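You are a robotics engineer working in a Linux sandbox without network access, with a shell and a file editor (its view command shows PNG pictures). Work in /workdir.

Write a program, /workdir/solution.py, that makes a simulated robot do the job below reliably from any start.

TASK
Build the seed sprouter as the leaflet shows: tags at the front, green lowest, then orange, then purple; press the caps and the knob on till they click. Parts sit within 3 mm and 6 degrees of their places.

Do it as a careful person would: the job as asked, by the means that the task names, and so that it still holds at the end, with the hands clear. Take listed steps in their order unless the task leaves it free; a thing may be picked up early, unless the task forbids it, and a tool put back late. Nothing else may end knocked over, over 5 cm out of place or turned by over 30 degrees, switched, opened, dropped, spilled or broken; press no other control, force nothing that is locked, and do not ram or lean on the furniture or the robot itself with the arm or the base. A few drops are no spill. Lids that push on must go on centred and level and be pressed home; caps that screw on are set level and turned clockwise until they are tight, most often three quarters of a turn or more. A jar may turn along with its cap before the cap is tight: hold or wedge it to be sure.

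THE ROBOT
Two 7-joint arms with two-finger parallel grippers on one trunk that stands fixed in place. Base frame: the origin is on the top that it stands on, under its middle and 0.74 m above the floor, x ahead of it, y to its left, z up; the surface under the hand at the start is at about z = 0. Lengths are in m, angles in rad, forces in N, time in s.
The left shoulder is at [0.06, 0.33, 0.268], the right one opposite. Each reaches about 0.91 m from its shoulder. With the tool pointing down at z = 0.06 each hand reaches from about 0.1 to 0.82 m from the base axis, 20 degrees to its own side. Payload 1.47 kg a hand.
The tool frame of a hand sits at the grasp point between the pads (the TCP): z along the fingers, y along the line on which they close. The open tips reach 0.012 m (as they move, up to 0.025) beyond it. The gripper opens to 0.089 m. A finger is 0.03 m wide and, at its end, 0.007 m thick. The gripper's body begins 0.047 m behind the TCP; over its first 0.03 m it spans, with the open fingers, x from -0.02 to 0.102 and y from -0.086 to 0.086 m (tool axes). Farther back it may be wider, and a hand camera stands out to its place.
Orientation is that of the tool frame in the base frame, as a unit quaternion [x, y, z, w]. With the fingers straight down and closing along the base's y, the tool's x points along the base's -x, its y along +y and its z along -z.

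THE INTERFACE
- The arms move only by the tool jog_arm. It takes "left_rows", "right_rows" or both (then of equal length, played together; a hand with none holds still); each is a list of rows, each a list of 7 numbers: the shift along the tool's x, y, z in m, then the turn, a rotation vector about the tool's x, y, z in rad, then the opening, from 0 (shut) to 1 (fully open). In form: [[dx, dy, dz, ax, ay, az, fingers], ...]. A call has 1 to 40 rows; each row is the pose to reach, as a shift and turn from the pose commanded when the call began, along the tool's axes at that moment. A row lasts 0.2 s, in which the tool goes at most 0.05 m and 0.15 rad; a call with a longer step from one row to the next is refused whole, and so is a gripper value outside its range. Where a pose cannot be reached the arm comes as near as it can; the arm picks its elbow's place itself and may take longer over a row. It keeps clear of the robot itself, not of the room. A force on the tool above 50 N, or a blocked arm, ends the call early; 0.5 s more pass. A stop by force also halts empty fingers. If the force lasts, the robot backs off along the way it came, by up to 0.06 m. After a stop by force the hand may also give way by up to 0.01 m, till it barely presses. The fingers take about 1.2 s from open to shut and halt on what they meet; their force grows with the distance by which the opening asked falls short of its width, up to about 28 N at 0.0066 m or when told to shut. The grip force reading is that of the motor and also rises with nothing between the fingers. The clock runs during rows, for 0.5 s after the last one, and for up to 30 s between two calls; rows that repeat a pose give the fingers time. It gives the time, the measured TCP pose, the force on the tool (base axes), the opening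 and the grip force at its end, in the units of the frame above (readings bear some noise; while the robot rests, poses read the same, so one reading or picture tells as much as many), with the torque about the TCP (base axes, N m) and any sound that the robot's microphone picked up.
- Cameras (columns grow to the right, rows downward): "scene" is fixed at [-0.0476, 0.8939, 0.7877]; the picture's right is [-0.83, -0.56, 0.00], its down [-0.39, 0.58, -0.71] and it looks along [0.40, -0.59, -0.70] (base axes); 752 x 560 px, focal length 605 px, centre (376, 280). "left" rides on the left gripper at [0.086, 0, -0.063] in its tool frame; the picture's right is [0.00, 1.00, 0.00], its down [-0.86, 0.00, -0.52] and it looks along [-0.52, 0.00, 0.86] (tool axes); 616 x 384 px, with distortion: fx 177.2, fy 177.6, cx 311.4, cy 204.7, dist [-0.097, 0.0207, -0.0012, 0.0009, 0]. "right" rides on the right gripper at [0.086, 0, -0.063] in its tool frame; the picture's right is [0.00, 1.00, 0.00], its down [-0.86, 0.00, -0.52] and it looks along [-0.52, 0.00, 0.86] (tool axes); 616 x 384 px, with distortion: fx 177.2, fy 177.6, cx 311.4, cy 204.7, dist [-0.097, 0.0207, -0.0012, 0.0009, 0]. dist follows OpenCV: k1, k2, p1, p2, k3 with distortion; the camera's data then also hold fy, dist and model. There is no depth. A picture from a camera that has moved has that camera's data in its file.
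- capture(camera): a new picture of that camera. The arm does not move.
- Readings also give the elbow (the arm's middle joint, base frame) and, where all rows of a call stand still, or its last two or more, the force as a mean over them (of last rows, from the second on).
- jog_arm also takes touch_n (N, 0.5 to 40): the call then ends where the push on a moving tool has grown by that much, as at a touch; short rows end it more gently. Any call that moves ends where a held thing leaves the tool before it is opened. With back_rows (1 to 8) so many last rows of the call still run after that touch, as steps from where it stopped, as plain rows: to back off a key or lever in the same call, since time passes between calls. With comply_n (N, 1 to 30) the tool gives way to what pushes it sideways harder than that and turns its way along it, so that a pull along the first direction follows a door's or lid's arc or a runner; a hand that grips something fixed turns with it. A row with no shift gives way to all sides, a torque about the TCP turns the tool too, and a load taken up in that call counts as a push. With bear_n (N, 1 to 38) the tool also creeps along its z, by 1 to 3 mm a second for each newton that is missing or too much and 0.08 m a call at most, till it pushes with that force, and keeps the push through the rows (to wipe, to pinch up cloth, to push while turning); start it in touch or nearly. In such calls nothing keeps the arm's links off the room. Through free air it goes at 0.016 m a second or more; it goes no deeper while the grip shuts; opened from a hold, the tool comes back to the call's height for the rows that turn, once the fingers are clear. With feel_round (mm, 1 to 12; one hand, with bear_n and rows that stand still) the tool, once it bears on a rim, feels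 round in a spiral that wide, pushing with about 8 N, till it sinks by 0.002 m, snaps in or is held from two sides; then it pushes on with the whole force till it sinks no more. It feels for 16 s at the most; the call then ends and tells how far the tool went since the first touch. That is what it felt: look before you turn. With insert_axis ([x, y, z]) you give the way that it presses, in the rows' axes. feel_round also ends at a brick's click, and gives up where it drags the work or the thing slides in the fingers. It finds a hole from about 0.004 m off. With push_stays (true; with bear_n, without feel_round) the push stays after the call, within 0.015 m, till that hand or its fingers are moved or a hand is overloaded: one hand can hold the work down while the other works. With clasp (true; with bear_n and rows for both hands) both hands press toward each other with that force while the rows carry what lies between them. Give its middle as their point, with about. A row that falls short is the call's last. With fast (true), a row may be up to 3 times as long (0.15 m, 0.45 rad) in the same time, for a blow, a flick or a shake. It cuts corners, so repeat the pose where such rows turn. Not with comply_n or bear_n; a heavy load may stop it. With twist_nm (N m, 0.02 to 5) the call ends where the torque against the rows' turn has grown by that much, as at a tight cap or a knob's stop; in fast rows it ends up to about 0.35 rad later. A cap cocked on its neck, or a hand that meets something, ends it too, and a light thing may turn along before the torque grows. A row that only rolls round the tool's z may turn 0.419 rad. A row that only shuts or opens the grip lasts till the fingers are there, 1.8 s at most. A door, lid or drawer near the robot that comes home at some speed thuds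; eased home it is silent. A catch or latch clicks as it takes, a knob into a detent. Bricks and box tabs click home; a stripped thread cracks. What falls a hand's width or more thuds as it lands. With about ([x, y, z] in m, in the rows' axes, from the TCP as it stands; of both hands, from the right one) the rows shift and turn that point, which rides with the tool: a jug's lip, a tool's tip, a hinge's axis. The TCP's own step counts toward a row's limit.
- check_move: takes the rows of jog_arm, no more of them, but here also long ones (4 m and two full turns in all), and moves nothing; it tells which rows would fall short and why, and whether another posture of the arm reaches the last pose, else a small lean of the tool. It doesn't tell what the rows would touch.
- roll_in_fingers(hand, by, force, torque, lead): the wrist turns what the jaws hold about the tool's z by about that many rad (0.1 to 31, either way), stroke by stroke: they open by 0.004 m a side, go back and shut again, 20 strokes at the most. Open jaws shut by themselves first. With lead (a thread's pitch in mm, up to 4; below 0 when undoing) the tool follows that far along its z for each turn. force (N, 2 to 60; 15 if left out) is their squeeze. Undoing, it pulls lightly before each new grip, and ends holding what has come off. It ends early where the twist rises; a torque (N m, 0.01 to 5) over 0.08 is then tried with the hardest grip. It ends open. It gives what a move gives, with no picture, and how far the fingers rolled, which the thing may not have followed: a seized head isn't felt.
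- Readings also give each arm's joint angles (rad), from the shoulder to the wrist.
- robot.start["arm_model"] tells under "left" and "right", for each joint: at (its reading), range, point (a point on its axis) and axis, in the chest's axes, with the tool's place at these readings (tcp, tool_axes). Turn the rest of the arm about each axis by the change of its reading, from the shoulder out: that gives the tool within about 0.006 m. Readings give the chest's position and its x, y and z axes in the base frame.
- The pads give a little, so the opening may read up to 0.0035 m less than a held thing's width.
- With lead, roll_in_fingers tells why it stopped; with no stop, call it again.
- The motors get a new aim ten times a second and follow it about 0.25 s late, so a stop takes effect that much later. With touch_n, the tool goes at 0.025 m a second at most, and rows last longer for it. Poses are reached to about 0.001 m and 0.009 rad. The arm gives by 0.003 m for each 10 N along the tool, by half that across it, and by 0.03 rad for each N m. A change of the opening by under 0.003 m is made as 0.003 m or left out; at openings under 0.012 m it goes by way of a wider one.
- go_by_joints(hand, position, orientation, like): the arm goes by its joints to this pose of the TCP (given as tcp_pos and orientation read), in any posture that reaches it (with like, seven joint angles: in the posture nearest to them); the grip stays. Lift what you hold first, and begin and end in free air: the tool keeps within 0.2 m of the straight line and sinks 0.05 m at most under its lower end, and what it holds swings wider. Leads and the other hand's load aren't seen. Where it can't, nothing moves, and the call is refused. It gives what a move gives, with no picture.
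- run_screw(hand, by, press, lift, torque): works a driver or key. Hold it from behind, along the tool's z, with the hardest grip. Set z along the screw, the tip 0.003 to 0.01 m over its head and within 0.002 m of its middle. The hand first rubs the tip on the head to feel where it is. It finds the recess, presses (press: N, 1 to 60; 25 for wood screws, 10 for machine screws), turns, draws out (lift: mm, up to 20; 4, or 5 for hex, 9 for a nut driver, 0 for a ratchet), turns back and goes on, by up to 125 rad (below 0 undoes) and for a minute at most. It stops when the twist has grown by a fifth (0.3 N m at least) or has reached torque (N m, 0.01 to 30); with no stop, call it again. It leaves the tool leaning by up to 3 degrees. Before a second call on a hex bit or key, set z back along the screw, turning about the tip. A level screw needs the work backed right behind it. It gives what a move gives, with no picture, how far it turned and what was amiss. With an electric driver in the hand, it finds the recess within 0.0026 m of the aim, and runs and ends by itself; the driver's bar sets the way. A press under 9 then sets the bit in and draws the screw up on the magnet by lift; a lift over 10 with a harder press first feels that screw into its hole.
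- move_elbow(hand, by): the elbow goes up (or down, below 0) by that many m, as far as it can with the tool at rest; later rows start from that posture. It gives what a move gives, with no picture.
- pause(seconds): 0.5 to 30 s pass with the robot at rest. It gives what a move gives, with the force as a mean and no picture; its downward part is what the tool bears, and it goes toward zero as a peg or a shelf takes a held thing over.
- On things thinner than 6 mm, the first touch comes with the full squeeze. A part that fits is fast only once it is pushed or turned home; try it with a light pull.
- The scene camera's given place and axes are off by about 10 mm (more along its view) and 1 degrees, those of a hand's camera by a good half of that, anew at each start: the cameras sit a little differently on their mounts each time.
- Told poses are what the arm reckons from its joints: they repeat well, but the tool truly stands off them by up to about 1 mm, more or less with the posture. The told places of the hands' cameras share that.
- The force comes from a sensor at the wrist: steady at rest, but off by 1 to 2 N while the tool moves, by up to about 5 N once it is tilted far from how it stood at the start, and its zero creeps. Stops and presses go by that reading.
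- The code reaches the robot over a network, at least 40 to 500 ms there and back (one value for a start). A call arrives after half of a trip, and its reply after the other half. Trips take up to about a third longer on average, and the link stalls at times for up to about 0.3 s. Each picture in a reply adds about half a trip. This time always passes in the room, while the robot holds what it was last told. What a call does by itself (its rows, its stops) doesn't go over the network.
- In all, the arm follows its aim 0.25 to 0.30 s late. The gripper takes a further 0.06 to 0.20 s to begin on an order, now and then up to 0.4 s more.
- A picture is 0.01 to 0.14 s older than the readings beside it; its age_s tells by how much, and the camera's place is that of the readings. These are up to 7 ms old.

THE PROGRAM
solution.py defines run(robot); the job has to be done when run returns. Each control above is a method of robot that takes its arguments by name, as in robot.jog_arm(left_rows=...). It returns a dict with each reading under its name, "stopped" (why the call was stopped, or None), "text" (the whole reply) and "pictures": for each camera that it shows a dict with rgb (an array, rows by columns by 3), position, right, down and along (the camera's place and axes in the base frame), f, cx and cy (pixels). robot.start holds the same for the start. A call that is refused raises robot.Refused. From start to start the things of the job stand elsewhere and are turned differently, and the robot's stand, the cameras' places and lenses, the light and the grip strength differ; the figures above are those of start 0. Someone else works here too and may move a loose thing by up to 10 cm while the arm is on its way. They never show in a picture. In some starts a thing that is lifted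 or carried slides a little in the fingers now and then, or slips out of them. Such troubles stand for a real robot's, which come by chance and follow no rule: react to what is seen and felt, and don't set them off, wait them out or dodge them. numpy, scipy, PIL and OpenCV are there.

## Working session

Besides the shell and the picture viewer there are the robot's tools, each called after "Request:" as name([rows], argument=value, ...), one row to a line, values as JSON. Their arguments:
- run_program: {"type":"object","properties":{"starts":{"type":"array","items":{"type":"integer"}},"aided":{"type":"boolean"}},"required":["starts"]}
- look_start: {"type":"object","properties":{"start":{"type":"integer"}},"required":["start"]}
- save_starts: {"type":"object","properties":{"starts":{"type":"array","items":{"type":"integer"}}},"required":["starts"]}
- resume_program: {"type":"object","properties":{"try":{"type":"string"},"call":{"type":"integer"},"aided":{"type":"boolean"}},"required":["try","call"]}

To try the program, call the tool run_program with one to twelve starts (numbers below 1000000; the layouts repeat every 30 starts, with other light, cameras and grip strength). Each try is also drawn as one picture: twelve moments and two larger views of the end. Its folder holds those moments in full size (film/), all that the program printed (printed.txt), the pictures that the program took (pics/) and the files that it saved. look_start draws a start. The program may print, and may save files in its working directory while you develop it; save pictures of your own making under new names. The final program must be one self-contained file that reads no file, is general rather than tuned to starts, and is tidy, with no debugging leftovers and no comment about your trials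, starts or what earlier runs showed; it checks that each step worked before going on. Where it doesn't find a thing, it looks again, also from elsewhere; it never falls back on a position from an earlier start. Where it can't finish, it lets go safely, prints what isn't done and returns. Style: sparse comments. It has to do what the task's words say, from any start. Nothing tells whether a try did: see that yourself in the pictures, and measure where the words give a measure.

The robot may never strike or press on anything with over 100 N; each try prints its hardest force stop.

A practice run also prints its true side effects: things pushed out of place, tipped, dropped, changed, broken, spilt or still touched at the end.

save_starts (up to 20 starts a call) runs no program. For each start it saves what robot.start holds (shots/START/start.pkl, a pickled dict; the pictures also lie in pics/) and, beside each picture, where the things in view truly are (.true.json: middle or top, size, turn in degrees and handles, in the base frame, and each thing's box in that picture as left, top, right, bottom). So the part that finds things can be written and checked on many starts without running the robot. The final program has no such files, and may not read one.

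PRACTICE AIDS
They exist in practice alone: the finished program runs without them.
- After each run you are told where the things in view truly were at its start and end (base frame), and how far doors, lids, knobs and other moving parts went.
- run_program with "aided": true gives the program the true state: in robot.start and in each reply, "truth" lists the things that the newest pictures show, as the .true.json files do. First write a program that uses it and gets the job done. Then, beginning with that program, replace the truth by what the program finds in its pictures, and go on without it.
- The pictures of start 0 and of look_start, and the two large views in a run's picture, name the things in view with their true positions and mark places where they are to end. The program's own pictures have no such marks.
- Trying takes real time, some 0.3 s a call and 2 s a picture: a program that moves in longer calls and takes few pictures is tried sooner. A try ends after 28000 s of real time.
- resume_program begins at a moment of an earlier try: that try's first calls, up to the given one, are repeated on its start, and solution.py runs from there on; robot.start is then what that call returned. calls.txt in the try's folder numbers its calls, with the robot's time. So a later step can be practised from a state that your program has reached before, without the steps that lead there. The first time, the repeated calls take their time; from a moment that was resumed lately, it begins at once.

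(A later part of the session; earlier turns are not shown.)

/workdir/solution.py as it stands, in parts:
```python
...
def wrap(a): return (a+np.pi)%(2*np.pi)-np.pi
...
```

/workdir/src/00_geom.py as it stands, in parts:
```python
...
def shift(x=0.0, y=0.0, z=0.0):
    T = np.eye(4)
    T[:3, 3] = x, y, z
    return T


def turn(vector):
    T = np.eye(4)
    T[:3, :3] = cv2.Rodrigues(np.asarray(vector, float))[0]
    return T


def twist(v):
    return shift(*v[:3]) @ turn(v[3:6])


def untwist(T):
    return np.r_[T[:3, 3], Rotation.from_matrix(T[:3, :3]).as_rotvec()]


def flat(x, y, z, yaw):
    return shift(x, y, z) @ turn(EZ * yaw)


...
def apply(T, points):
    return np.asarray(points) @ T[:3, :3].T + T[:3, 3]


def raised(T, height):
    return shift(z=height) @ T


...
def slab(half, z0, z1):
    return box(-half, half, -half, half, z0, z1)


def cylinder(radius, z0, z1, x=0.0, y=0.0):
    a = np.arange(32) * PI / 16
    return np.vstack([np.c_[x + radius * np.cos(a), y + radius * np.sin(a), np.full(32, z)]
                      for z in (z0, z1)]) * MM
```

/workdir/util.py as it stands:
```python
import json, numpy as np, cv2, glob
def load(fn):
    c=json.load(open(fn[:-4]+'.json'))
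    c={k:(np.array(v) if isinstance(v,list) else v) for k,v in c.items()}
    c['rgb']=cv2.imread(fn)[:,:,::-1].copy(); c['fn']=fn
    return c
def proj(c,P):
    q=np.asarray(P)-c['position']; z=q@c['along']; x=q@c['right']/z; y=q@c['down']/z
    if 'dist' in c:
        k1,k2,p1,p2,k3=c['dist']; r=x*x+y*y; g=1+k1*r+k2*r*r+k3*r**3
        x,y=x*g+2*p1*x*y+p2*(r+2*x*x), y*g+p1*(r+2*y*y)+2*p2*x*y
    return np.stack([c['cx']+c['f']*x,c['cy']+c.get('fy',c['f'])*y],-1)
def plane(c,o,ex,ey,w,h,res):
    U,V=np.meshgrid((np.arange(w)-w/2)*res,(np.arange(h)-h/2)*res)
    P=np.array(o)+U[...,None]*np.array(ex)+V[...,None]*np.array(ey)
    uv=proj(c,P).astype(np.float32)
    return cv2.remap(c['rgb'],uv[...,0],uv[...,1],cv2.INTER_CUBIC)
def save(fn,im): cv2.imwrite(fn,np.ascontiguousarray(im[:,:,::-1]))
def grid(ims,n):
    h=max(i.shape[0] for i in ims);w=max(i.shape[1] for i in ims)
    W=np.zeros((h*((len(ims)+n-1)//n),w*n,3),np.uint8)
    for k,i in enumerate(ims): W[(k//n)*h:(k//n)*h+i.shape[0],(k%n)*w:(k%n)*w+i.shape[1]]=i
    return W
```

Request:
run_program(starts=[1])

```text
start 1: the program ran to its end; ended at 50 s after 30 calls; force stops 0; side effects: none; picture: runs/007_start1/film.png
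truly, at the start (base frame, m): sprouter basin middle [0.393, 0.078, 0.023], turned -90.0 degrees; sprouting tray middle [0.296, 0.258, 0.021], turned 173.0 degrees; seed sieve middle [0.342, -0.078, 0.014], turned -107.0 degrees; sieve divider middle [0.359, -0.372, 0.017], turned -56.0 degrees; mung tag middle [0.378, -0.256, 0.019], turned -56.0 degrees; sprouting tray middle [0.475, 0.246, 0.021], turned -100.0 degrees; seed sieve middle [0.585, -0.251, 0.014], turned 115.0 degrees; sieve divider middle [0.393, -0.35, 0.017], turned -56.0 degrees; lentil tag middle [0.311, -0.3, 0.019], turned -56.0 degrees; seed sieve middle [0.499, -0.085, 0.014], turned -87.0 degrees; sieve divider middle [0.426, -0.328, 0.017], turned -56.0 degrees; radish tag middle [0.344, -0.278, 0.019], turned -56.0 degrees; sprouting tray middle [0.203, 0.432, 0.021], turned -94.0 degrees; sprouter lid middle [0.656, 0.403, 0.013], turned 121.0 degrees; siphon cap middle [0.121, -0.104, 0.008], turned -148.0 degrees; siphon cap middle [0.271, 0.044, 0.008], turned 102.0 degrees
truly, at the end (base frame, m): sprouter basin middle [0.393, 0.078, 0.023], turned -90.0 degrees; sprouting tray middle [0.296, 0.258, 0.021], turned 173.0 degrees; seed sieve middle [0.342, -0.078, 0.014], turned -107.0 degrees; sieve divider middle [0.359, -0.372, 0.017], turned -56.0 degrees; mung tag middle [0.378, -0.256, 0.019], turned -56.0 degrees; sprouting tray middle [0.475, 0.246, 0.021], turned -100.0 degrees; seed sieve middle [0.585, -0.251, 0.014], turned 115.0 degrees; sieve divider middle [0.393, -0.35, 0.017], turned -56.0 degrees; lentil tag middle [0.311, -0.3, 0.019], turned -56.0 degrees; seed sieve middle [0.499, -0.085, 0.014], turned -87.0 degrees; sieve divider middle [0.426, -0.328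, 0.017], turned -56.0 degrees; radish tag middle [0.344, -0.278, 0.019], turned -56.0 degrees; sprouting tray middle [0.203, 0.432, 0.021], turned -94.0 degrees; sprouter lid middle [0.656, 0.403, 0.013], turned 121.0 degrees; siphon cap middle [0.121, -0.104, 0.008], turned -148.0 degrees; siphon cap middle [0.271, 0.044, 0.008], turned 102.0 degrees
62  0.06 -0.01 -0.45] 12.6 0.9
[0.     0.0005 0.    ] [0. 0. 0.] 0 e [ 0.2 -0.5  0.3] [-1.   0.4 -0.4] [ 0.4  0.7 -0.1] [ 0.62  0.06 -0.01 -0.45] 13.6 0.6
[ 0.    -0.001  0.   ] [0. 0. 0.] 0 e [0.2 0.5 0.3] [-1.   0.4 -0.4] [ 0.4  0.7 -0.1] [ 0.62  0.06 -0.01 -0.45] 14.6 0.6
[0. 0. 0.] [0.    0.    0.003] 0 e [0.2 0.5 0.3] [-1.   0.4 -3.4] [ 0.4  0.7 -0.1] [ 0.62  0.06 -0.01 -0.45] 15.5 0.6
[0. 0. 0.] [0.    0.    0.003] 0 e [0.2 0.5 0.3] [-1.   0.4 -6.4] [ 0.4  0.7 -0.1] [ 0.62  0.06 -0.01 -0.45] 16.5 0.6
[0. 0. 0.] [0.    0.    0.003] 0 e [0.2 0.5 0.3] [-1.3  0.6  1.6] [-0.2 -0.1 -0.1] [ 0.62  0.06 -0.01 -0.46] 17.4 0.6
[0. 0. 0.] [ 0.     0.    -0.003] 0 e [0.2 0.4 0.3] [-1.3  0.6  4.6] [-0.3 -0.1 -0.1] [ 0.62  0.06 -0.01 -0.46] 18.4 0.8
[0. 0. 0.] [ 0.     0.    -0.003] 0 e [0.2 0.5 0.4] [-1.   0.4 -3.4] [ 0.4  0.7 -0. ] [ 0.62  0.06 -0.01 -0.45] 19.3 0.6
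[0. 0. 0.] [ 0.     0.    -0.003] 0 e [0.2 0.5 0.4] [-1.3  0.6  1.6] [-0.2 -0.1 -0. ] [ 0.62  0.06 -0.01 -0.45] 20.3 0.6
[0. 0. 0.] [0.003 0.    0.   ] 0 e [0.2 0.5 0.4] [-4.3  0.6  1.6] [-0.2 -0.1 -0. ] [ 0.62  0.06 -0.01 -0.45] 21.2 0.6
[0. 0. 0.] [0.003 0.    0.   ] 0 e [0.1 0.6 0.5] [2.7 1.3 1.1] [0.3 0.3 0.1] [ 0.62  0.06 -0.02 -0.44] 22.2 0.6
[0. 0. 0.] [0.003 0.    0.   ] 0 e [0.1 0.6 0.4] [-0.3  1.3  1.1] [0.3 0.3 0. ] [ 0.62  0.06 -0.02 -0.44] 23.1 0.6
[0.   0.   0.02] [0. 0. 0.] 0 e [-0.2  0.4 -0. ] [-1.8  1.1  1.7] [-0.4 -0.3  0.1] [ 0.62  0.06 -0.03 -0.44] 24.7 1.2
[ 0.   0.  -0.1] [0. 0. 0.] 2 e [-0.7  0.2  0.2] [-1.4  0.5  0.2] [ 0.2  0.2 -0. ] [ 0.61  0.07 -0.01 -0.45] 26.4 1.1
[0. 0. 0.] [ 0.  0. -3.] 0 e [-0.3  0.3  0.1] [ 3.7  2.7 -0.7] [-0.8 -0.6 -0.6] [ 0.65  0.04 -0.01  2.55] 31.6 3.2
[0. 0. 0.] [0. 0. 3.] 0 e [-0.3  0.4  0.4] [-0.  -1.9  1.6] [-0.1  0.4 -0.6] [ 0.55  0.14 -0.02 -0.44] 36.8 3.4
[0. 0. 0.] [0.  0.  1.2] 0 e [ 0.4 -0.4 -0.1] [ 1.4 -3.1  4. ] [-0.2 -0.1  0.3] [ 0.51  0.18 -0.02 -1.64] 39.3 1.9
[0. 0. 0.] [ 0.   0.  -1.2] 0 e [ 0.2 -0.3  0.3] [-1.3 -4.3  3.5] [-0.4 -0.2 -0.5] [ 0.53  0.16 -0.02 -0.44] 41.9 1.6
[0. 0. 0.] [0.  1.1 0. ] 0 e [-0.2 -0.2 -0.4] [0.  4.6 4. ] [-0.4 -0.4 -0. ] [ 0.87 -0.31  2.01 -2.42] 44.2 1.7
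[0. 0. 0.] [ 0.  -1.1  0. ] 0 e [-0.2  0.1 -0.3] [-2.7 -4.5  4.2] [-0.5 -0.2 -0.2] [ 0.64  0.05 -0.01 -0.45] 46.6 1.5
[-0.3  0.   0. ] [ 0.  0. -1.] 0 e [-0.4 -0.3  0.7] [-1.1 -0.1 -0.5] [-0.4  0.1 -0.2] [ 0.27 -0.13 -0.1   0.08] 48.9 1.6
[0.  0.  0.1] [0. 0. 0.] 0 e [-0.6  0.3 -0.2] [ 2.3 -2.1  0.6] [-0.2 -0.1 -0. ] [ 0.26 -0.15 -0.13  0.08] 50.3 1.1
```

```bash
cd /workdir; head -22 runs/007_start1/printed.txt
```

```text
left J err [ 0.2  0.4 -0.2] [-0.0017  0.0011 -0.0017] None F [-0.2, 0.6, 0.2] q [ 0.58 -0.21  0.02  2.2   0.    1.15 -0.55] [ 0.01 -0.   -0.01  0.   -0.   -0.   -0.  ] t 3.1 2.1
[0. 0. 0.] [0. 0. 0.] 0 e [-0.  -0.4  0.3] [-1.2  0.3  0.5] [ 0.5  0.7 -0.3] [ 0.59  0.    0.   -0.55] 4.0 0.6
[0. 0. 0.] [0. 0. 0.] 5 e [-0.  -0.4  0.3] [-1.2  0.3  0.5] [ 0.5  0.7 -0.3] [ 0.59  0.    0.   -0.55] 6.0 1.3
[0.  0.  0.1] [0. 0. 0.] 0 e [0.2 0.2 0. ] [-2.3 -1.4 -0.6] [-0.   0.9 -0.4] [ 0.58  0.01  0.   -0.55] 7.3 1.2
[0. 0. 0.] [0. 0. 0.] 0 e [0.1 0.2 0.2] [-0.7  1.1 -0.6] [0.3 0.7 0.4] [ 0.58  0.01  0.   -0.55] 8.3 0.6
[0.08 0.   0.02] [0. 0. 0.] 0 e [-0.2  0.   0.4] [-2.2 -2.3  1.7] [-0.1  0.4 -0.4] [ 0.62  0.06 -0.01 -0.45] 9.8 1.0
[0. 0. 0.] [0. 0. 0.] 0 e [-0.  -0.   0.4] [-0.8  0.3 -0.3] [0.3 0.1 0.3] [ 0.62  0.06 -0.01 -0.45] 10.7 0.6
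[0.0005 0.     0.    ] [0. 0. 0.] 0 e [-0.4  0.   0.3] [-0.8  0.3 -0.3] [0.3 0.2 0.2] [ 0.62  0.06 -0.01 -0.45] 11.7 0.6
[0.0005 0.     0.    ] [0. 0. 0.] 0 e [0.3 0.  0.3] [-1.   0.4 -0.4] [ 0.4  0.8 -0.1] [ 0.62  0.06 -0.01 -0.45] 12.6 0.9
[0.     0.0005 0.    ] [0. 0. 0.] 0 e [ 0.2 -0.5  0.3] [-1.   0.4 -0.4] [ 0.4  0.7 -0.1] [ 0.62  0.06 -0.01 -0.45] 13.6 0.6
[ 0.    -0.001  0.   ] [0. 0. 0.] 0 e [0.2 0.5 0.3] [-1.   0.4 -0.4] [ 0.4  0.7 -0.1] [ 0.62  0.06 -0.01 -0.45] 14.6 0.6
[0. 0. 0.] [0.    0.    0.003] 0 e [0.2 0.5 0.3] [-1.   0.4 -3.4] [ 0.4  0.7 -0.1] [ 0.62  0.06 -0.01 -0.45] 15.5 0.6
[0. 0. 0.] [0.    0.    0.003] 0 e [0.2 0.5 0.3] [-1.   0.4 -6.4] [ 0.4  0.7 -0.1] [ 0.62  0.06 -0.01 -0.45] 16.5 0.6
[0. 0. 0.] [0.    0.    0.003] 0 e [0.2 0.5 0.3] [-1.3  0.6  1.6] [-0.2 -0.1 -0.1] [ 0.62  0.06 -0.01 -0.46] 17.4 0.6
[0. 0. 0.] [ 0.     0.    -0.003] 0 e [0.2 0.4 0.3] [-1.3  0.6  4.6] [-0.3 -0.1 -0.1] [ 0.62  0.06 -0.01 -0.46] 18.4 0.8
[0. 0. 0.] [ 0.     0.    -0.003] 0 e [0.2 0.5 0.4] [-1.   0.4 -3.4] [ 0.4  0.7 -0. ] [ 0.62  0.06 -0.01 -0.45] 19.3 0.6
[0. 0. 0.] [ 0.     0.    -0.003] 0 e [0.2 0.5 0.4] [-1.3  0.6  1.6] [-0.2 -0.1 -0. ] [ 0.62  0.06 -0.01 -0.45] 20.3 0.6
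[0. 0. 0.] [0.003 0.    0.   ] 0 e [0.2 0.5 0.4] [-4.3  0.6  1.6] [-0.2 -0.1 -0. ] [ 0.62  0.06 -0.01 -0.45] 21.2 0.6
[0. 0. 0.] [0.003 0.    0.   ] 0 e [0.1 0.6 0.5] [2.7 1.3 1.1] [0.3 0.3 0.1] [ 0.62  0.06 -0.02 -0.44] 22.2 0.6
[0. 0. 0.] [0.003 0.    0.   ] 0 e [0.1 0.6 0.4] [-0.3  1.3  1.1] [0.3 0.3 0. ] [ 0.62  0.06 -0.02 -0.44] 23.1 0.6
[0.   0.   0.02] [0. 0. 0.] 0 e [-0.2  0.4 -0. ] [-1.8  1.1  1.7] [-0.4 -0.3  0.1] [ 0.62  0.06 -0.03 -0.44] 24.7 1.2
[ 0.   0.  -0.1] [0. 0. 0.] 2 e [-0.7  0.2  0.2] [-1.4  0.5  0.2] [ 0.2  0.2 -0. ] [ 0.61  0.07 -0.01 -0.45] 26.4 1.1
```

View /workdir/v/a.png

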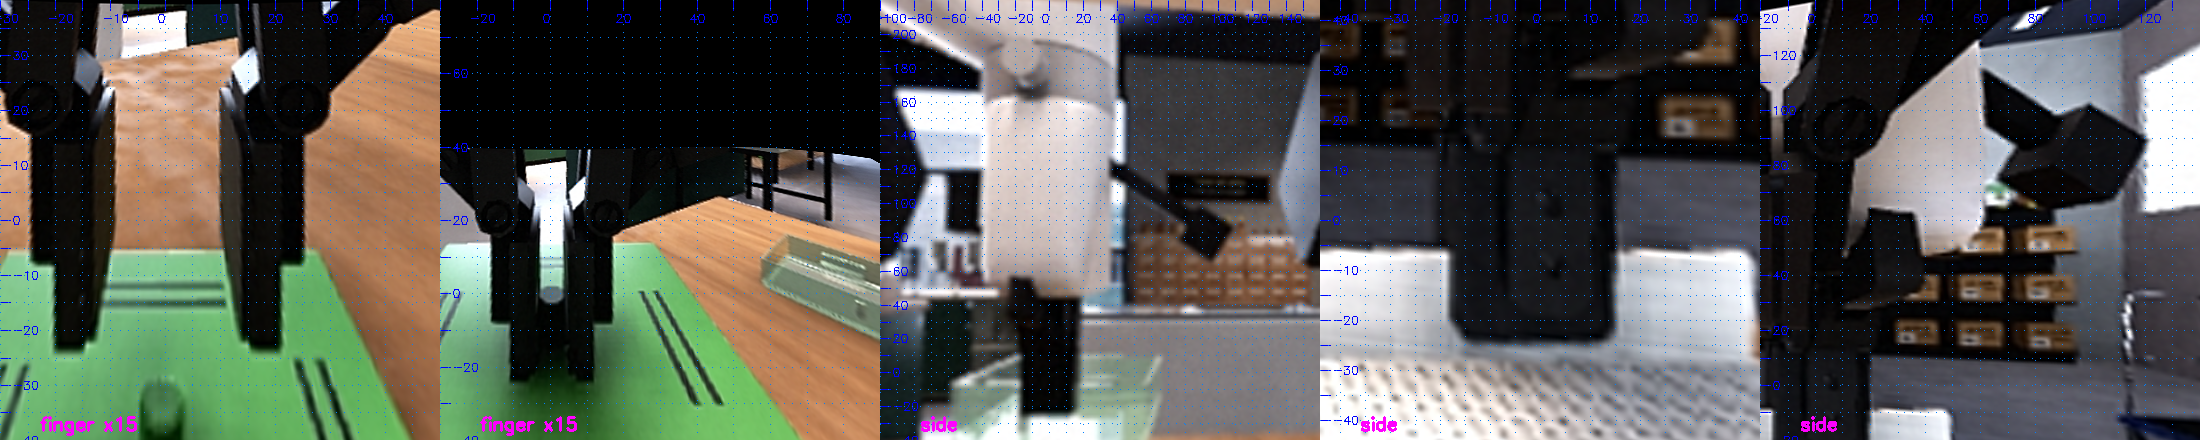

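View /workdir/v/b.png

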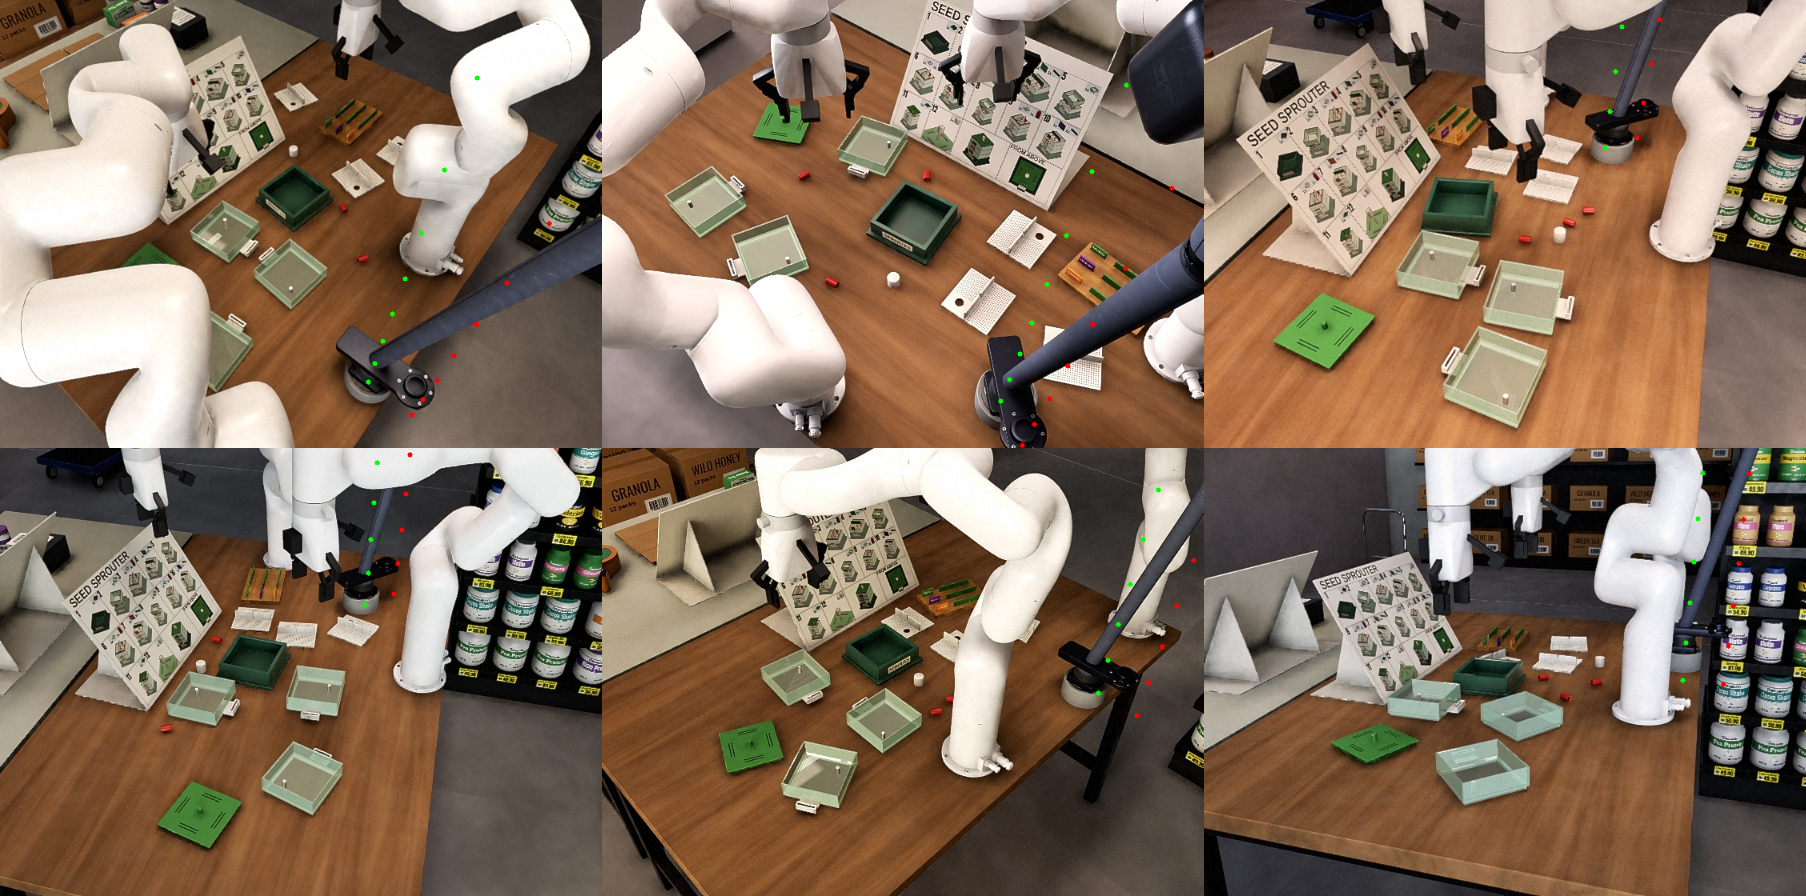

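```bash
cd /workdir
cat > src/10_models.py <<'E'


# Colour changes met when crossing an edge from outside to inside.
PALE = np.array([-0.3, 0.3, 1.0])
GREEN = np.array([-1.0, 1.0, 0.0])
RED = np.array([0.5, -1.0, 0.0])
PURPLE = np.array([0.0, -1.0, 1.0])
ORANGE = np.array([0.8, 0.0, -1.2])
DARK = np.full(3, -1 / 3)


def dots(xs, ys, zs):
    return np.array([[x, y, z] for x in xs for y in ys for z in zs]) * MM


def square_dots(half, z, n=6):
    return dots(np.linspace(-half, half, n), np.linspace(-half, half, n), [z])


def quartered(points):
    return [apply(turn(EZ * k * PI / 2), points) for k in range(4)]


class Kind:
    """Shape of a part; the origin is under its middle and its front faces -y.

    bodies are convex pieces seen by their silhouette, marks are flat figures on upward
    faces, paint tells which colour is seen where, folds is the symmetry about z.
    """

    def __init__(self, name, solids, bodies, paint, marks=(), folds=1):
        self.name, self.bodies, self.marks = name, bodies, list(marks)
        self.paint, self.folds = paint, folds
        self.middles = np.array([s.mean(0) for s in solids])
        self.halves = np.array([np.ptp(s, axis=0) / 2 for s in solids])
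        self.corners = np.vstack(solids)
        self.height = self.corners[:, 2].max()
        self.radius = norm(self.corners[:, :2], axis=1).max()
        self.points = np.vstack([
            dots(*[np.linspace(a, b, int((b - a) / 20) + 2) for a, b in zip(s[0] / MM, s[-1] / MM)])
            for s in solids])


def tag_kind(colour, contrast):
    plate = box(-17, 17, -1.5, 1.5, 0, 26)
    return Kind(colour + " tag", [plate], [(plate, contrast)],
                [(colour, dots(range(-14, 15, 4), [0], [21, 24.5]))], folds=2)


def round_kind(name, radius, height, contrast, colour):
    body = np.vstack([cylinder(radius, 1, height - 1), cylinder(radius - 1, 0, height)])
    core = cylinder(radius / 2, height / 4, height * 3 / 4)[::4]
    return Kind(name, [slab(radius, 0, height)], [(body, contrast)], [(colour, core)], folds=24)


BASIN = Kind("basin", [slab(72, 0, 10), slab(64, 10, 46)],
             [(slab(64, 10, 46), GREEN), (slab(71.7, 1, 9.5), GREEN)],
             [("teal", np.vstack(quartered(dots(range(-50, 51, 20), [60], [46]))))],
             marks=[(slab(56.4, 46, 46), DARK)])
HOLDER = box(-20.5, 20.5, -83, -73.2, 8, 21)
TRAY = Kind("tray",
            [slab(58, 0, 6), box(-58, -55, -58, 58, 6, 42), box(55, 58, -58, 58, 6, 42),
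             box(-58, 58, -58, -55, 6, 42), box(-58, 58, 55, 58, 6, 42), HOLDER,
             box(22, 30, 22, 30, 6, 21)],
            [(slab(58, 6, 42), PALE), (HOLDER, PALE)], [("mint", square_dots(45, 24))],
            marks=[(box(-17.4, 17.4, -79.8, -76.2, 21, 21), DARK)])
SIEVE = Kind("sieve", [slab(51, 0, 6), box(-1.5, 1.5, -49, 49, 6, 28)],
             [(slab(51, 4.5, 6), PALE)], [("white", square_dots(44, 6, 4))],
             marks=[(cylinder(8.5, 6, 6, 26, 26), DARK)])
LID = Kind("lid", [slab(58, 0, 10), slab(5, 10, 25)], [(slab(58, 6, 10), GREEN)],
           [("green", square_dots(50, 10, 5))], folds=4,
           marks=[(bar, DARK) for y in (37, 43)
                  for bar in quartered(box(-20, 20, y - 1, y + 1, 10.2, 10.2))])
DIVIDER = Kind("divider", [box(-49, 49, -1.5, 1.5, 0, 22)],
               [(box(-49, 49, -1.5, 1.5, 0, 22), GREEN)],
               [("green", dots(range(-42, 43, 12), [0], [17, 20.5]))], folds=2)
TAGS = [tag_kind("green", GREEN), tag_kind("orange", ORANGE), tag_kind("purple", PURPLE)]
CAP = round_kind("cap", 7.3, 24, RED, "red")
KNOB = round_kind("knob", 12, 22, PALE, "white")
BOARD = box(-113, 63.5, -55, 55, 0, 12.5)
SLOTS = (-40, 0, 40)
RACK = Kind("rack", [BOARD], [(box(-49, 49, y - 1.5, y + 1.5, 12.5, 28), GREEN) for y in SLOTS],
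            [("green", dots(range(-42, 43, 12), SLOTS, [23])),
             ("wood", dots([-100, -60, 0, 57], [-20, 20], [12.5]))])
SHEET = apply(turn(-EX * 30 * DEG), box(-210, 210, 0, 0, 3, 297))
LEAFLET = Kind("leaflet",
               [box(-215, 215, 15 * k - 3, 175, 26 * k, 26 * k + 30) for k in range(10)],
               [(SHEET, PALE)],
               [("white", apply(turn(-EX * 30 * DEG), dots([-204, -125, -42, 42, 204], [0],
                                                           range(20, 260, 30))))])


class Thing:
    def __init__(self, kind, pose):
        self.kind, self.pose = kind, pose
        self.placed = False

    @property
    def middle(self):
        return apply(self.pose, EZ * self.kind.height / 2)


class Boxes:
    """The solids of some things, for distance and line-of-sight queries."""

    def __init__(self, things):
        frames = [inv(t.pose @ shift(*m)) for t in things for m in t.kind.middles]
        self.frames = np.array(frames).reshape(-1, 4, 4)
        self.halves = np.array([h for t in things for h in t.kind.halves]).reshape(-1, 1, 3)

    def local(self, points):
        return points @ self.frames[:, :3, :3].transpose(0, 2, 1) + self.frames[:, None, :3, 3]

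    def distance(self, points):
        d = abs(self.local(points)) - self.halves
        return (norm(np.maximum(d, 0), axis=2) + np.minimum(d.max(2), 0)).min(0, initial=1.0)

    def hide(self, eye, points, grow):
        start = self.local(eye[None])
        way = self.local(points) - start + 1e-12
        halves = np.maximum(self.halves + grow, 1e-5)
        a, b = (-halves - start) / way, (halves - start) / way
        enter, leave = np.minimum(a, b).max(2), np.maximum(a, b).min(2)
        return ((enter < leave) & (leave > 0) & (enter < 1)).any(0)
E
cat > src/30_arm.py <<'E'


UPPER_ARM = np.array([0.0525, 0, 0.293])
FOREARM = np.array([-0.0775, 0, 0.3425])
WRIST_TO_TCP = np.array([-0.076, 0, 0.2468])
HALF_TURN = np.diag([-1.0, -1.0, 1.0])
LOWEST = np.array([-2.6, -1.9, -1.6, 0.55, -1.9, -0.6, -2.95])
HIGHEST = np.array([2.6, 1.9, 1.6, 3.05, 1.9, 2.6, 2.95])
DOWN = turn(EX * PI)
TIP = 0.025
FULL_OPENING = 0.0888
POLE = Thing(Kind("pole", [box(-150, 90, -80, 70, 0, 120), box(-200, 25, -110, 40, 120, 900)],
                  [], []), np.eye(4))


class Trouble(Exception):
    """A step did not go as planned."""


class Dropped(Trouble):
    """The fingers no longer hold their part."""


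def about_z(a):
    c, s, o = np.cos(a), np.sin(a), np.zeros_like(a)
    return np.stack([c, -s, o, s, c, o, o, o, o + 1], -1).reshape(np.shape(a) + (3, 3))


def about_y(a):
    c, s, o = np.cos(a), np.sin(a), np.zeros_like(a)
    return np.stack([c, o, s, o, o + 1, o, -s, o, c], -1).reshape(np.shape(a) + (3, 3))


def hand_balls(opening):
    """Spheres (x, y, z, radius) that fill the gripper, in the tool frame."""
    w = opening / MM / 2
    half = [(x, w + 3.5, z, 3.5) for x in (-11.5, -4, 4, 11.5) for z in (21.5, 15, 9)]
    half += [(x, w + 6, z, 6) for x in (-9, 0, 9) for z in (3, -5, -13)]
    half += [(x, w + 9, -22, 10) for x in (-8, 8)]
    half += [(0, 22 + w, -38, 16), (0, 40 + 0.65 * w, -56, 18)]
    half += [(x, 26, z, 25) for x in (-15, 15) for z in (-74, -110, -145)]
    balls = half + [(x, -y, z, r) for x, y, z, r in half] + [(60, 0, -98, 12), (88, 0, -72, 20)]
    return np.array(balls) * MM


def moved(T, balls):
    return np.c_[apply(T, balls[:, :3]), balls[:, 3]]


def ball_gap(A, B):
    return (norm(A[:, None, :3] - B[None, :, :3], axis=2) - A[:, None, 3] - B[None, :, 3]).min()


def line(A, B, step=0.04, swing=0.13):
    v = untwist(inv(A) @ B)
    n = int(max(norm(v[:3]) / step, norm(v[3:]) / swing)) + 1
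    return [A @ twist(v * k / n) for k in range(1, n + 1)]


class Arm:
    def __init__(self, robot, side):
        self.robot, self.side = robot, side
        model = robot.start["arm_model"][side]
        self.shoulder = np.add(robot.start["chest position"], model["point"][0])
        self.outward = np.sign(self.shoulder[1])
        self.signs = np.where(np.arange(7) % 2, 1, np.sign(model["axis"][0][2]))
        self.column = np.array([[*self.shoulder[:2], z, 0.062] for z in np.arange(0, 0.3, 0.04)])
        self.mount = np.zeros(6)
        self.held = self.hold = None
        self.read(robot.start)
        self.aim, self.opening = self.pose, self.width

    def read(self, reply):
        self.q = np.array(reply[self.side + "_joint angles"])
        self.pose = self.forward(self.q)[0]
        self.pose[:3, 3] = reply[self.side + "_tcp_pos"]
        self.width = reply[self.side + "_gripper_width"]
        self.force = np.array(reply[self.side + "_wrist_force"])
        if self.held:
            self.held.pose = self.pose @ self.hold

    def forward(self, q):
        """The tool pose, and spheres around the links from the shoulder out."""
        q = q * self.signs
        upper = about_z(q[0]) @ about_y(q[1]) @ about_z(q[2])
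        fore = upper @ about_y(q[3])
        hand = fore @ about_z(q[4]) @ about_y(q[5])
        elbow = self.shoulder + upper @ UPPER_ARM
        wrist = elbow + fore @ FOREARM
        T = shift(*(wrist + hand @ WRIST_TO_TCP))
        T[:3, :3] = hand @ about_z(q[6]) @ HALF_TURN
        balls = [[*(self.shoulder + upper[:, 2] * z), 0.085] for z in (0, 0.1, 0.2)]
        balls += [[*elbow, 0.085]]
        balls += [[*(wrist - fore[:, 2] * z), 0.07] for z in (0.27, 0.18, 0.09, 0)]
        balls += [[*(T[:3, 3] - T[:3, 2] * z), 0.05] for z in (0.26, 0.19)]
        return T, np.array(balls)

    def posture(self, T):
        """The most relaxed joint angles for a tool pose and their cost, or None."""
        q7 = np.linspace(LOWEST[6], HIGHEST[6], 237)
        hand = T[:3, :3] @ HALF_TURN @ about_z(-q7)
        v = (self.shoulder - T[:3, 3]) @ hand + WRIST_TO_TCP
        a, b = norm(UPPER_ARM), norm(FOREARM)
        straight = np.arctan2(*UPPER_ARM[::2]) - np.arctan2(*FOREARM[::2])
        found = []
        with np.errstate(invalid="ignore"):
            q4 = straight + np.arccos(((v * v).sum(1) - a * a - b * b) / (2 * a * b))
            u = -FOREARM - about_y(-q4) @ UPPER_ARM
            bend = np.arccos(u[:, 2] / np.hypot(v[:, 0], v[:, 2]))
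            for way in (1, -1):
                q6 = wrap(np.arctan2(-v[:, 0], v[:, 2]) + way * bend)
                w = np.einsum("nij,nj->ni", about_y(q6), v)
                q5 = wrap(np.arctan2(0, u[:, 0]) - np.arctan2(w[:, 1], w[:, 0]))
                R = hand @ about_y(-q6) @ about_z(-q5) @ about_y(-q4)
                for s in (1, -1):
                    found.append(np.c_[np.arctan2(s * R[:, 1, 2], s * R[:, 0, 2]),
                                       s * np.arccos(R[:, 2, 2]),
                                       np.arctan2(s * R[:, 2, 1], -s * R[:, 2, 0]), q4, q5, q6, q7])
        Q = np.vstack(found)
        # With the upper arm upright, joints 1 and 3 share an axis.
        share = Q[:, 2] * (abs(Q[:, 1]) < 0.06)
        Q[:, 0], Q[:, 2] = wrap(Q[:, 0] + share), Q[:, 2] - share
        Q[:, 1] *= np.cos(share)
        Q = Q[((Q >= LOWEST) & (Q <= HIGHEST)).all(1)]
        if not len(Q):
            return None
        cost = (0.5 * Q[:, 2] ** 2 + 8 * (np.sin(Q[:, 1]) * np.sin(Q[:, 2])) ** 2
                + 0.15 * Q[:, 4] ** 2 + 2 * np.maximum(abs(Q[:, 6]) - 2.2, 0) ** 2
                + 3 * np.maximum(1.1 - Q[:, 3], 0) ** 2 + 10 * np.maximum(Q[:, 3] - 2.8, 0) ** 2)
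        return Q[cost.argmin()] * self.signs, cost.min()

    def hand(self, T, opening=None):
        return moved(T, hand_balls(self.width if opening is None else opening))

    def balls(self, q):
        T, links = self.forward(q)
        return np.vstack([links, self.hand(T)])

    def jog(self, poses, **options):
        """Play tool poses as rows, keeping track of the pose that is commanded."""
        for first in range(0, len(poses), 40):
            part = poses[first:first + 40]
            fingers = min(self.opening / FULL_OPENING, 1.0)
            rows = [untwist(inv(self.aim) @ T).tolist() + [float(fingers)] for T in part]
            reply = self.robot.jog_arm(**{self.side + "_rows": rows}, **options)
            self.read(reply)
            if reply["stopped"]:
                way = [T for A, B in zip([self.aim] + part, part) for T in line(A, B, 0.3 * MM, 0.01)]
                self.aim = min(way, key=lambda T: np.dot(gap(T, self.pose), (1, 0.1)))
            else:
                self.aim = part[-1]
            error = untwist(inv(self.aim) @ self.pose)
            if norm(self.force) < 3 and not reply["stopped"]:
                astray = norm(error[:3]) > 1.5 * MM or norm(error[3:]) > 0.015
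                self.aim = self.aim @ twist(error * (1 if astray else 0.2))
            if self.held and self.opening == 0 and self.width < 1.2 * MM:
                raise Dropped("the %s left the fingers" % self.held.kind.name)
            if reply["stopped"]:
                break
        return reply

    def follow(self, poses):
        reply = self.jog(poses)
        distance, angle = gap(self.pose, poses[-1])
        if reply["stopped"] or distance > 6 * MM or angle > 0.04:
            self.aim = self.pose
            raise Trouble("the %s arm did not arrive (%s)" % (self.side, reply["stopped"]))

    def move(self, *stops, step=0.04):
        self.follow([T for A, B in zip((self.aim,) + stops, stops) for T in line(A, B, step)])

    def feel(self, T, force, step=2 * MM):
        """Go slowly toward T until the push has grown by force."""
        return self.jog(line(self.aim, T, step), touch_n=force)

    def grip(self, opening):
        self.opening = opening
        return self.jog([self.aim])
E
cat > src/40_motion.py <<'E'


def tool_down(x, y, z, camera_side):
    return flat(x, y, z, camera_side) @ DOWN


class Room:
    """What stands on the table, and how the arms get around it."""

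    def __init__(self, robot):
        self.robot = robot
        self.arms = [Arm(robot, "left"), Arm(robot, "right")]
        self.things = []

    def other(self, arm):
        return self.arms[arm is self.arms[0]]

    def obstacles(self, *ignored):
        skip = ignored + tuple(arm.held for arm in self.arms)
        return Boxes([t for t in self.things if t not in skip] + [POLE])

    def clearance(self, arm, q, boxes, T=None, opening=None, load=None):
        """Least room around an arm and its load, leaving out the other arm's moving links."""
        reached, links = arm.forward(q)
        T = reached if T is None else T
        hand = arm.hand(T, opening)
        if load is not None:
            hand = np.vstack([hand, np.c_[apply(T, load), np.zeros(len(load))]])
        balls = np.vstack([links[3:], hand])
        room = np.minimum(boxes.distance(balls[:, :3]), balls[:, 2]) - balls[:, 3]
        own = np.vstack([arm.column, links[:3] - [0, 0, 0, 0.02]])
        return min(room.min(), ball_gap(hand, own) - 0.015,
                   ball_gap(balls, self.other(arm).column) - 0.02)

    def route(self, arm, goal):
        """Joint angles along a clear way to goal, lifted at its ends as far as needed."""
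        end = arm.posture(goal)
        if end is None:
            raise Trouble("the %s arm cannot reach that far" % arm.side)
        boxes = self.obstacles()
        load = apply(arm.hold, arm.held.kind.points) if arm.held else None
        rooms = [self.clearance(arm, q, boxes, load=load) for q in (arm.q, end[0])]
        ends = np.array([arm.pose[:3, 3], goal[:3, 3]])

        def clear(q):
            away = norm(arm.forward(q)[0][:3, 3] - ends, axis=1)
            need = min(0.03, *(np.array(rooms) - 4 * MM + 0.12 * away))
            return self.clearance(arm, q, boxes, load=load) >= need

        def above(T, z, pull):
            inward = np.r_[(arm.shoulder - T[:3, 3])[:2], 0]
            inward *= 1 - 0.4 / norm(inward)
            for share in np.linspace(pull, 1, 6):
                found = arm.posture(shift(*inward * share) @ raised(T, max(z - T[2, 3], 0)))
                if found and found[1] < end[1] + 1.5:
                    return [found[0]]
            return []

        lifts = [(z, pull) for pull in (0, 1) for z in (0.14, 0.2, 0.26, 0.32, 0.38)]
        for lift in [None] + lifts:
            stops = [q for T in (arm.pose, goal) if lift and (lift[1] or T[2, 3] < lift[0])
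                     for q in above(T, *lift)]
            stops = [arm.q] + stops + [end[0]]
            way = []
            for a, b in zip(stops, stops[1:]):
                length = gap(arm.forward(a)[0], arm.forward(b)[0])[0]
                n = int(max(abs(b - a).max() / 0.12, length / 0.03)) + 1
                way += list(np.linspace(a, b, n + 1)[1:])
            if all(map(clear, way)):
                return way
        raise Trouble("no clear way for the %s arm" % arm.side)

    def make_way(self, arm, postures):
        """Swing the other arm aside if it stands near these postures of arm."""
        other = self.other(arm)
        swept = np.vstack([arm.balls(q) for q in postures])
        best, choice = ball_gap(swept, other.balls(other.q)[3:]), None
        for bearing in np.array([0, 25, 45, 65, 85]) * DEG * other.outward:
            if best > (0.09 if choice is None else 0.16):
                break
            x, y = other.shoulder[:2] + 0.38 * np.array([np.cos(bearing), np.sin(bearing)])
            roll = np.clip(other.q[6] * other.signs[6], -2, 2)
            T = tool_down(x, y, 0.34, bearing - roll)
            room = ball_gap(swept, other.balls(other.posture(T)[0])[3:])
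            if room > best + 0.01:
                best, choice = room, T
        if choice is not None:
            self.drive(other, self.route(other, choice), choice)

    def drive(self, arm, way, goal):
        stops = [arm.forward(q)[0] for q in way[:-1]] + [goal]
        arm.follow([T for A, B in zip([arm.aim] + stops, stops) for T in line(A, B, 0.045, 0.14)])
        if norm(arm.forward(arm.q)[1][3] - arm.forward(way[-1])[1][3]) > 0.06:
            try:
                arm.read(self.robot.go_by_joints(
                    hand=arm.side, position=goal[:3, 3].tolist(), like=way[-1].tolist(),
                    orientation=Rotation.from_matrix(goal[:3, :3]).as_quat().tolist()))
                arm.aim = arm.pose
            except self.robot.Refused:
                pass

    def travel(self, arm, goal, then=()):
        """Go to goal; then names tool poses that are to follow from there."""
        way = self.route(arm, goal)
        later = [found[0] for found in map(arm.posture, then) if found]
        self.make_way(arm, way[::-2] + later)
        self.drive(arm, way, goal)
E
cat > dev_survey.py <<'E'

import pickle,time
def run(robot):
    W=Room(robot);out=[]
    def snap(a,pic=None):
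        pic=pic or robot.capture(camera=a.side)['pictures'][a.side]
        out.append((a.side,pic,[(b.q,b.pose,b.width) for b in W.arms]))
    for a in W.arms: snap(a,robot.start['pictures'][a.side])
    for a in W.arms: a.move(raised(a.aim,max(0.34-a.aim[2,3],0)))
    for a in W.arms:
        V=[(0.38,0.54,-70),(0.55,0.3,0),(0.24,0.06,30),(0.58,0.06,-160)]
        V=[tool_down(x,y*a.outward,0.33,c*DEG*a.outward) for x,y,c in V]
        V.sort(key=lambda T:-a.posture(T)[0][6]*np.sign(a.q[6]))
        for T in V:
            t=time.time()
            try: W.travel(a,T)
            except Trouble as e: print(e)
            print(a.side,T[:2,3],np.round(a.q,1),np.round(a.q-a.posture(T)[0],1),round(time.time()-t,1),file=open('log.txt','a'))
            snap(a)
    pickle.dump(out,open('survey.pkl','wb'))
E
cat > build.sh <<'E'
#!/bin/bash
cd /workdir; cat src/*.py "$@" > solution.py; python3 -m py_compile solution.py
E
chmod +x build.sh; ./build.sh dev_survey.py
```

```text
(no output)
```

Request:
run_program(starts=[0])

```text
start 0: the program ran to its end; ended at 52 s after 23 calls; force stops 0; side effects: none; picture: runs/008_start0/film.png
truly, at the start (base frame, m): sprouter basin middle [0.382, 0.185, 0.023], turned -173.0 degrees; sprouting tray middle [0.248, 0.37, 0.021], turned -93.0 degrees; seed sieve middle [0.26, 0.033, 0.014], turned -96.0 degrees; sieve divider middle [0.386, -0.23, 0.017], turned -72.0 degrees; mung tag middle [0.434, -0.122, 0.019], turned -72.0 degrees; sprouting tray middle [0.417, 0.385, 0.021], turned -180.0 degrees; seed sieve middle [0.425, 0.017, 0.014], turned -96.0 degrees; sieve divider middle [0.424, -0.217, 0.017], turned -72.0 degrees; lentil tag middle [0.359, -0.147, 0.019], turned -72.0 degrees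; seed sieve middle [0.197, -0.127, 0.014], turned -104.0 degrees; sieve divider middle [0.462, -0.205, 0.017], turned -72.0 degrees; radish tag middle [0.397, -0.135, 0.019], turned -72.0 degrees; sprouting tray middle [0.233, 0.563, 0.021], turned -90.0 degrees; sprouter lid middle [0.42, 0.595, 0.013], turned 66.0 degrees; siphon cap middle [0.236, 0.219, 0.008], turned -57.0 degrees; siphon cap middle [0.218, 0.152, 0.008], turned 169.0 degrees
truly, at the end (base frame, m): sprouter basin middle [0.382, 0.185, 0.023], turned -173.0 degrees; sprouting tray middle [0.248, 0.37, 0.021], turned -93.0 degrees; seed sieve middle [0.26, 0.033, 0.014], turned -96.0 degrees; sieve divider middle [0.386, -0.23, 0.017], turned -72.0 degrees; mung tag middle [0.434, -0.122, 0.019], turned -72.0 degrees; sprouting tray middle [0.417, 0.385, 0.021], turned -180.0 degrees; seed sieve middle [0.425, 0.017, 0.014], turned -96.0 degrees; sieve divider middle [0.424, -0.217, 0.017], turned -72.0 degrees; lentil tag middle [0.359, -0.147, 0.019], turned -72.0 degrees; seed sieve middle [0.197, -0.127, 0.014], turned -104.0 degrees; sieve divider middle [0.462, -0.205, 0.017], turned -72.0 degrees; radish tag middle [0.397, -0.135, 0.019], turned -72.0 degrees; sprouting tray middle [0.233, 0.563, 0.021], turned -90.0 degrees; sprouter lid middle [0.42, 0.595, 0.013], turned 66.0 degrees; siphon cap middle [0.236, 0.219, 0.008], turned -57.0 degrees; siphon cap middle [0.218, 0.152, 0.008], turned 169.0 degrees
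```

```bash
cd /workdir; cat runs/008*/log.txt; python3 -c "
from util import *
import pickle
S=pickle.load(open(glob.glob('runs/008*/survey.pkl')[0],'rb'))
save('v/a.png',grid([s[1]['rgb'] for s in S[1:]],3))"
```

```text
left [0.24 0.06] [ 0.9 -0.5  0.   2.2  0.   1.4  1.5] [-0. -0.  0.  0.  0. -0. -0.] 7.6
left [0.55 0.3 ] [ 0.6  0.1 -0.5  1.7  0.   1.4  0. ] [ 0.5  0.  -0.5 -0.   0.   0.  -0. ] 2.7
left [0.38 0.54] [-0.5 -0.3 -0.   2.1 -0.   1.4 -1.8] [ 0. -0. -0.  0. -0. -0.  0.] 4.3
left [0.58 0.06] [ 0.2  0.4  0.5  1.2 -0.2  1.5 -2.2] [-0.3  0.   0.4  0.  -0.2  0.   0.1] 3.2
right [ 0.58 -0.06] [ 0.4  0.4  0.1  1.2 -0.   1.5 -2.3] [-0.  0.  0. -0. -0.  0.  0.] 4.4
right [ 0.38 -0.54] [-0.1 -0.4 -0.4  2.1 -0.1  1.4 -1.7] [ 0.5 -0.  -0.4  0.  -0.1  0.   0.1] 3.0
right [ 0.55 -0.3 ] [ 0.   0.   0.   1.7 -0.   1.4  0.1] [-0. -0.  0.  0. -0. -0.  0.] 2.7
right [ 0.24 -0.06] [ 0.9 -0.5  0.1  2.2  0.   1.4  1.5] [-0.  0.  0. -0.  0.  0. -0.] 4.0
```

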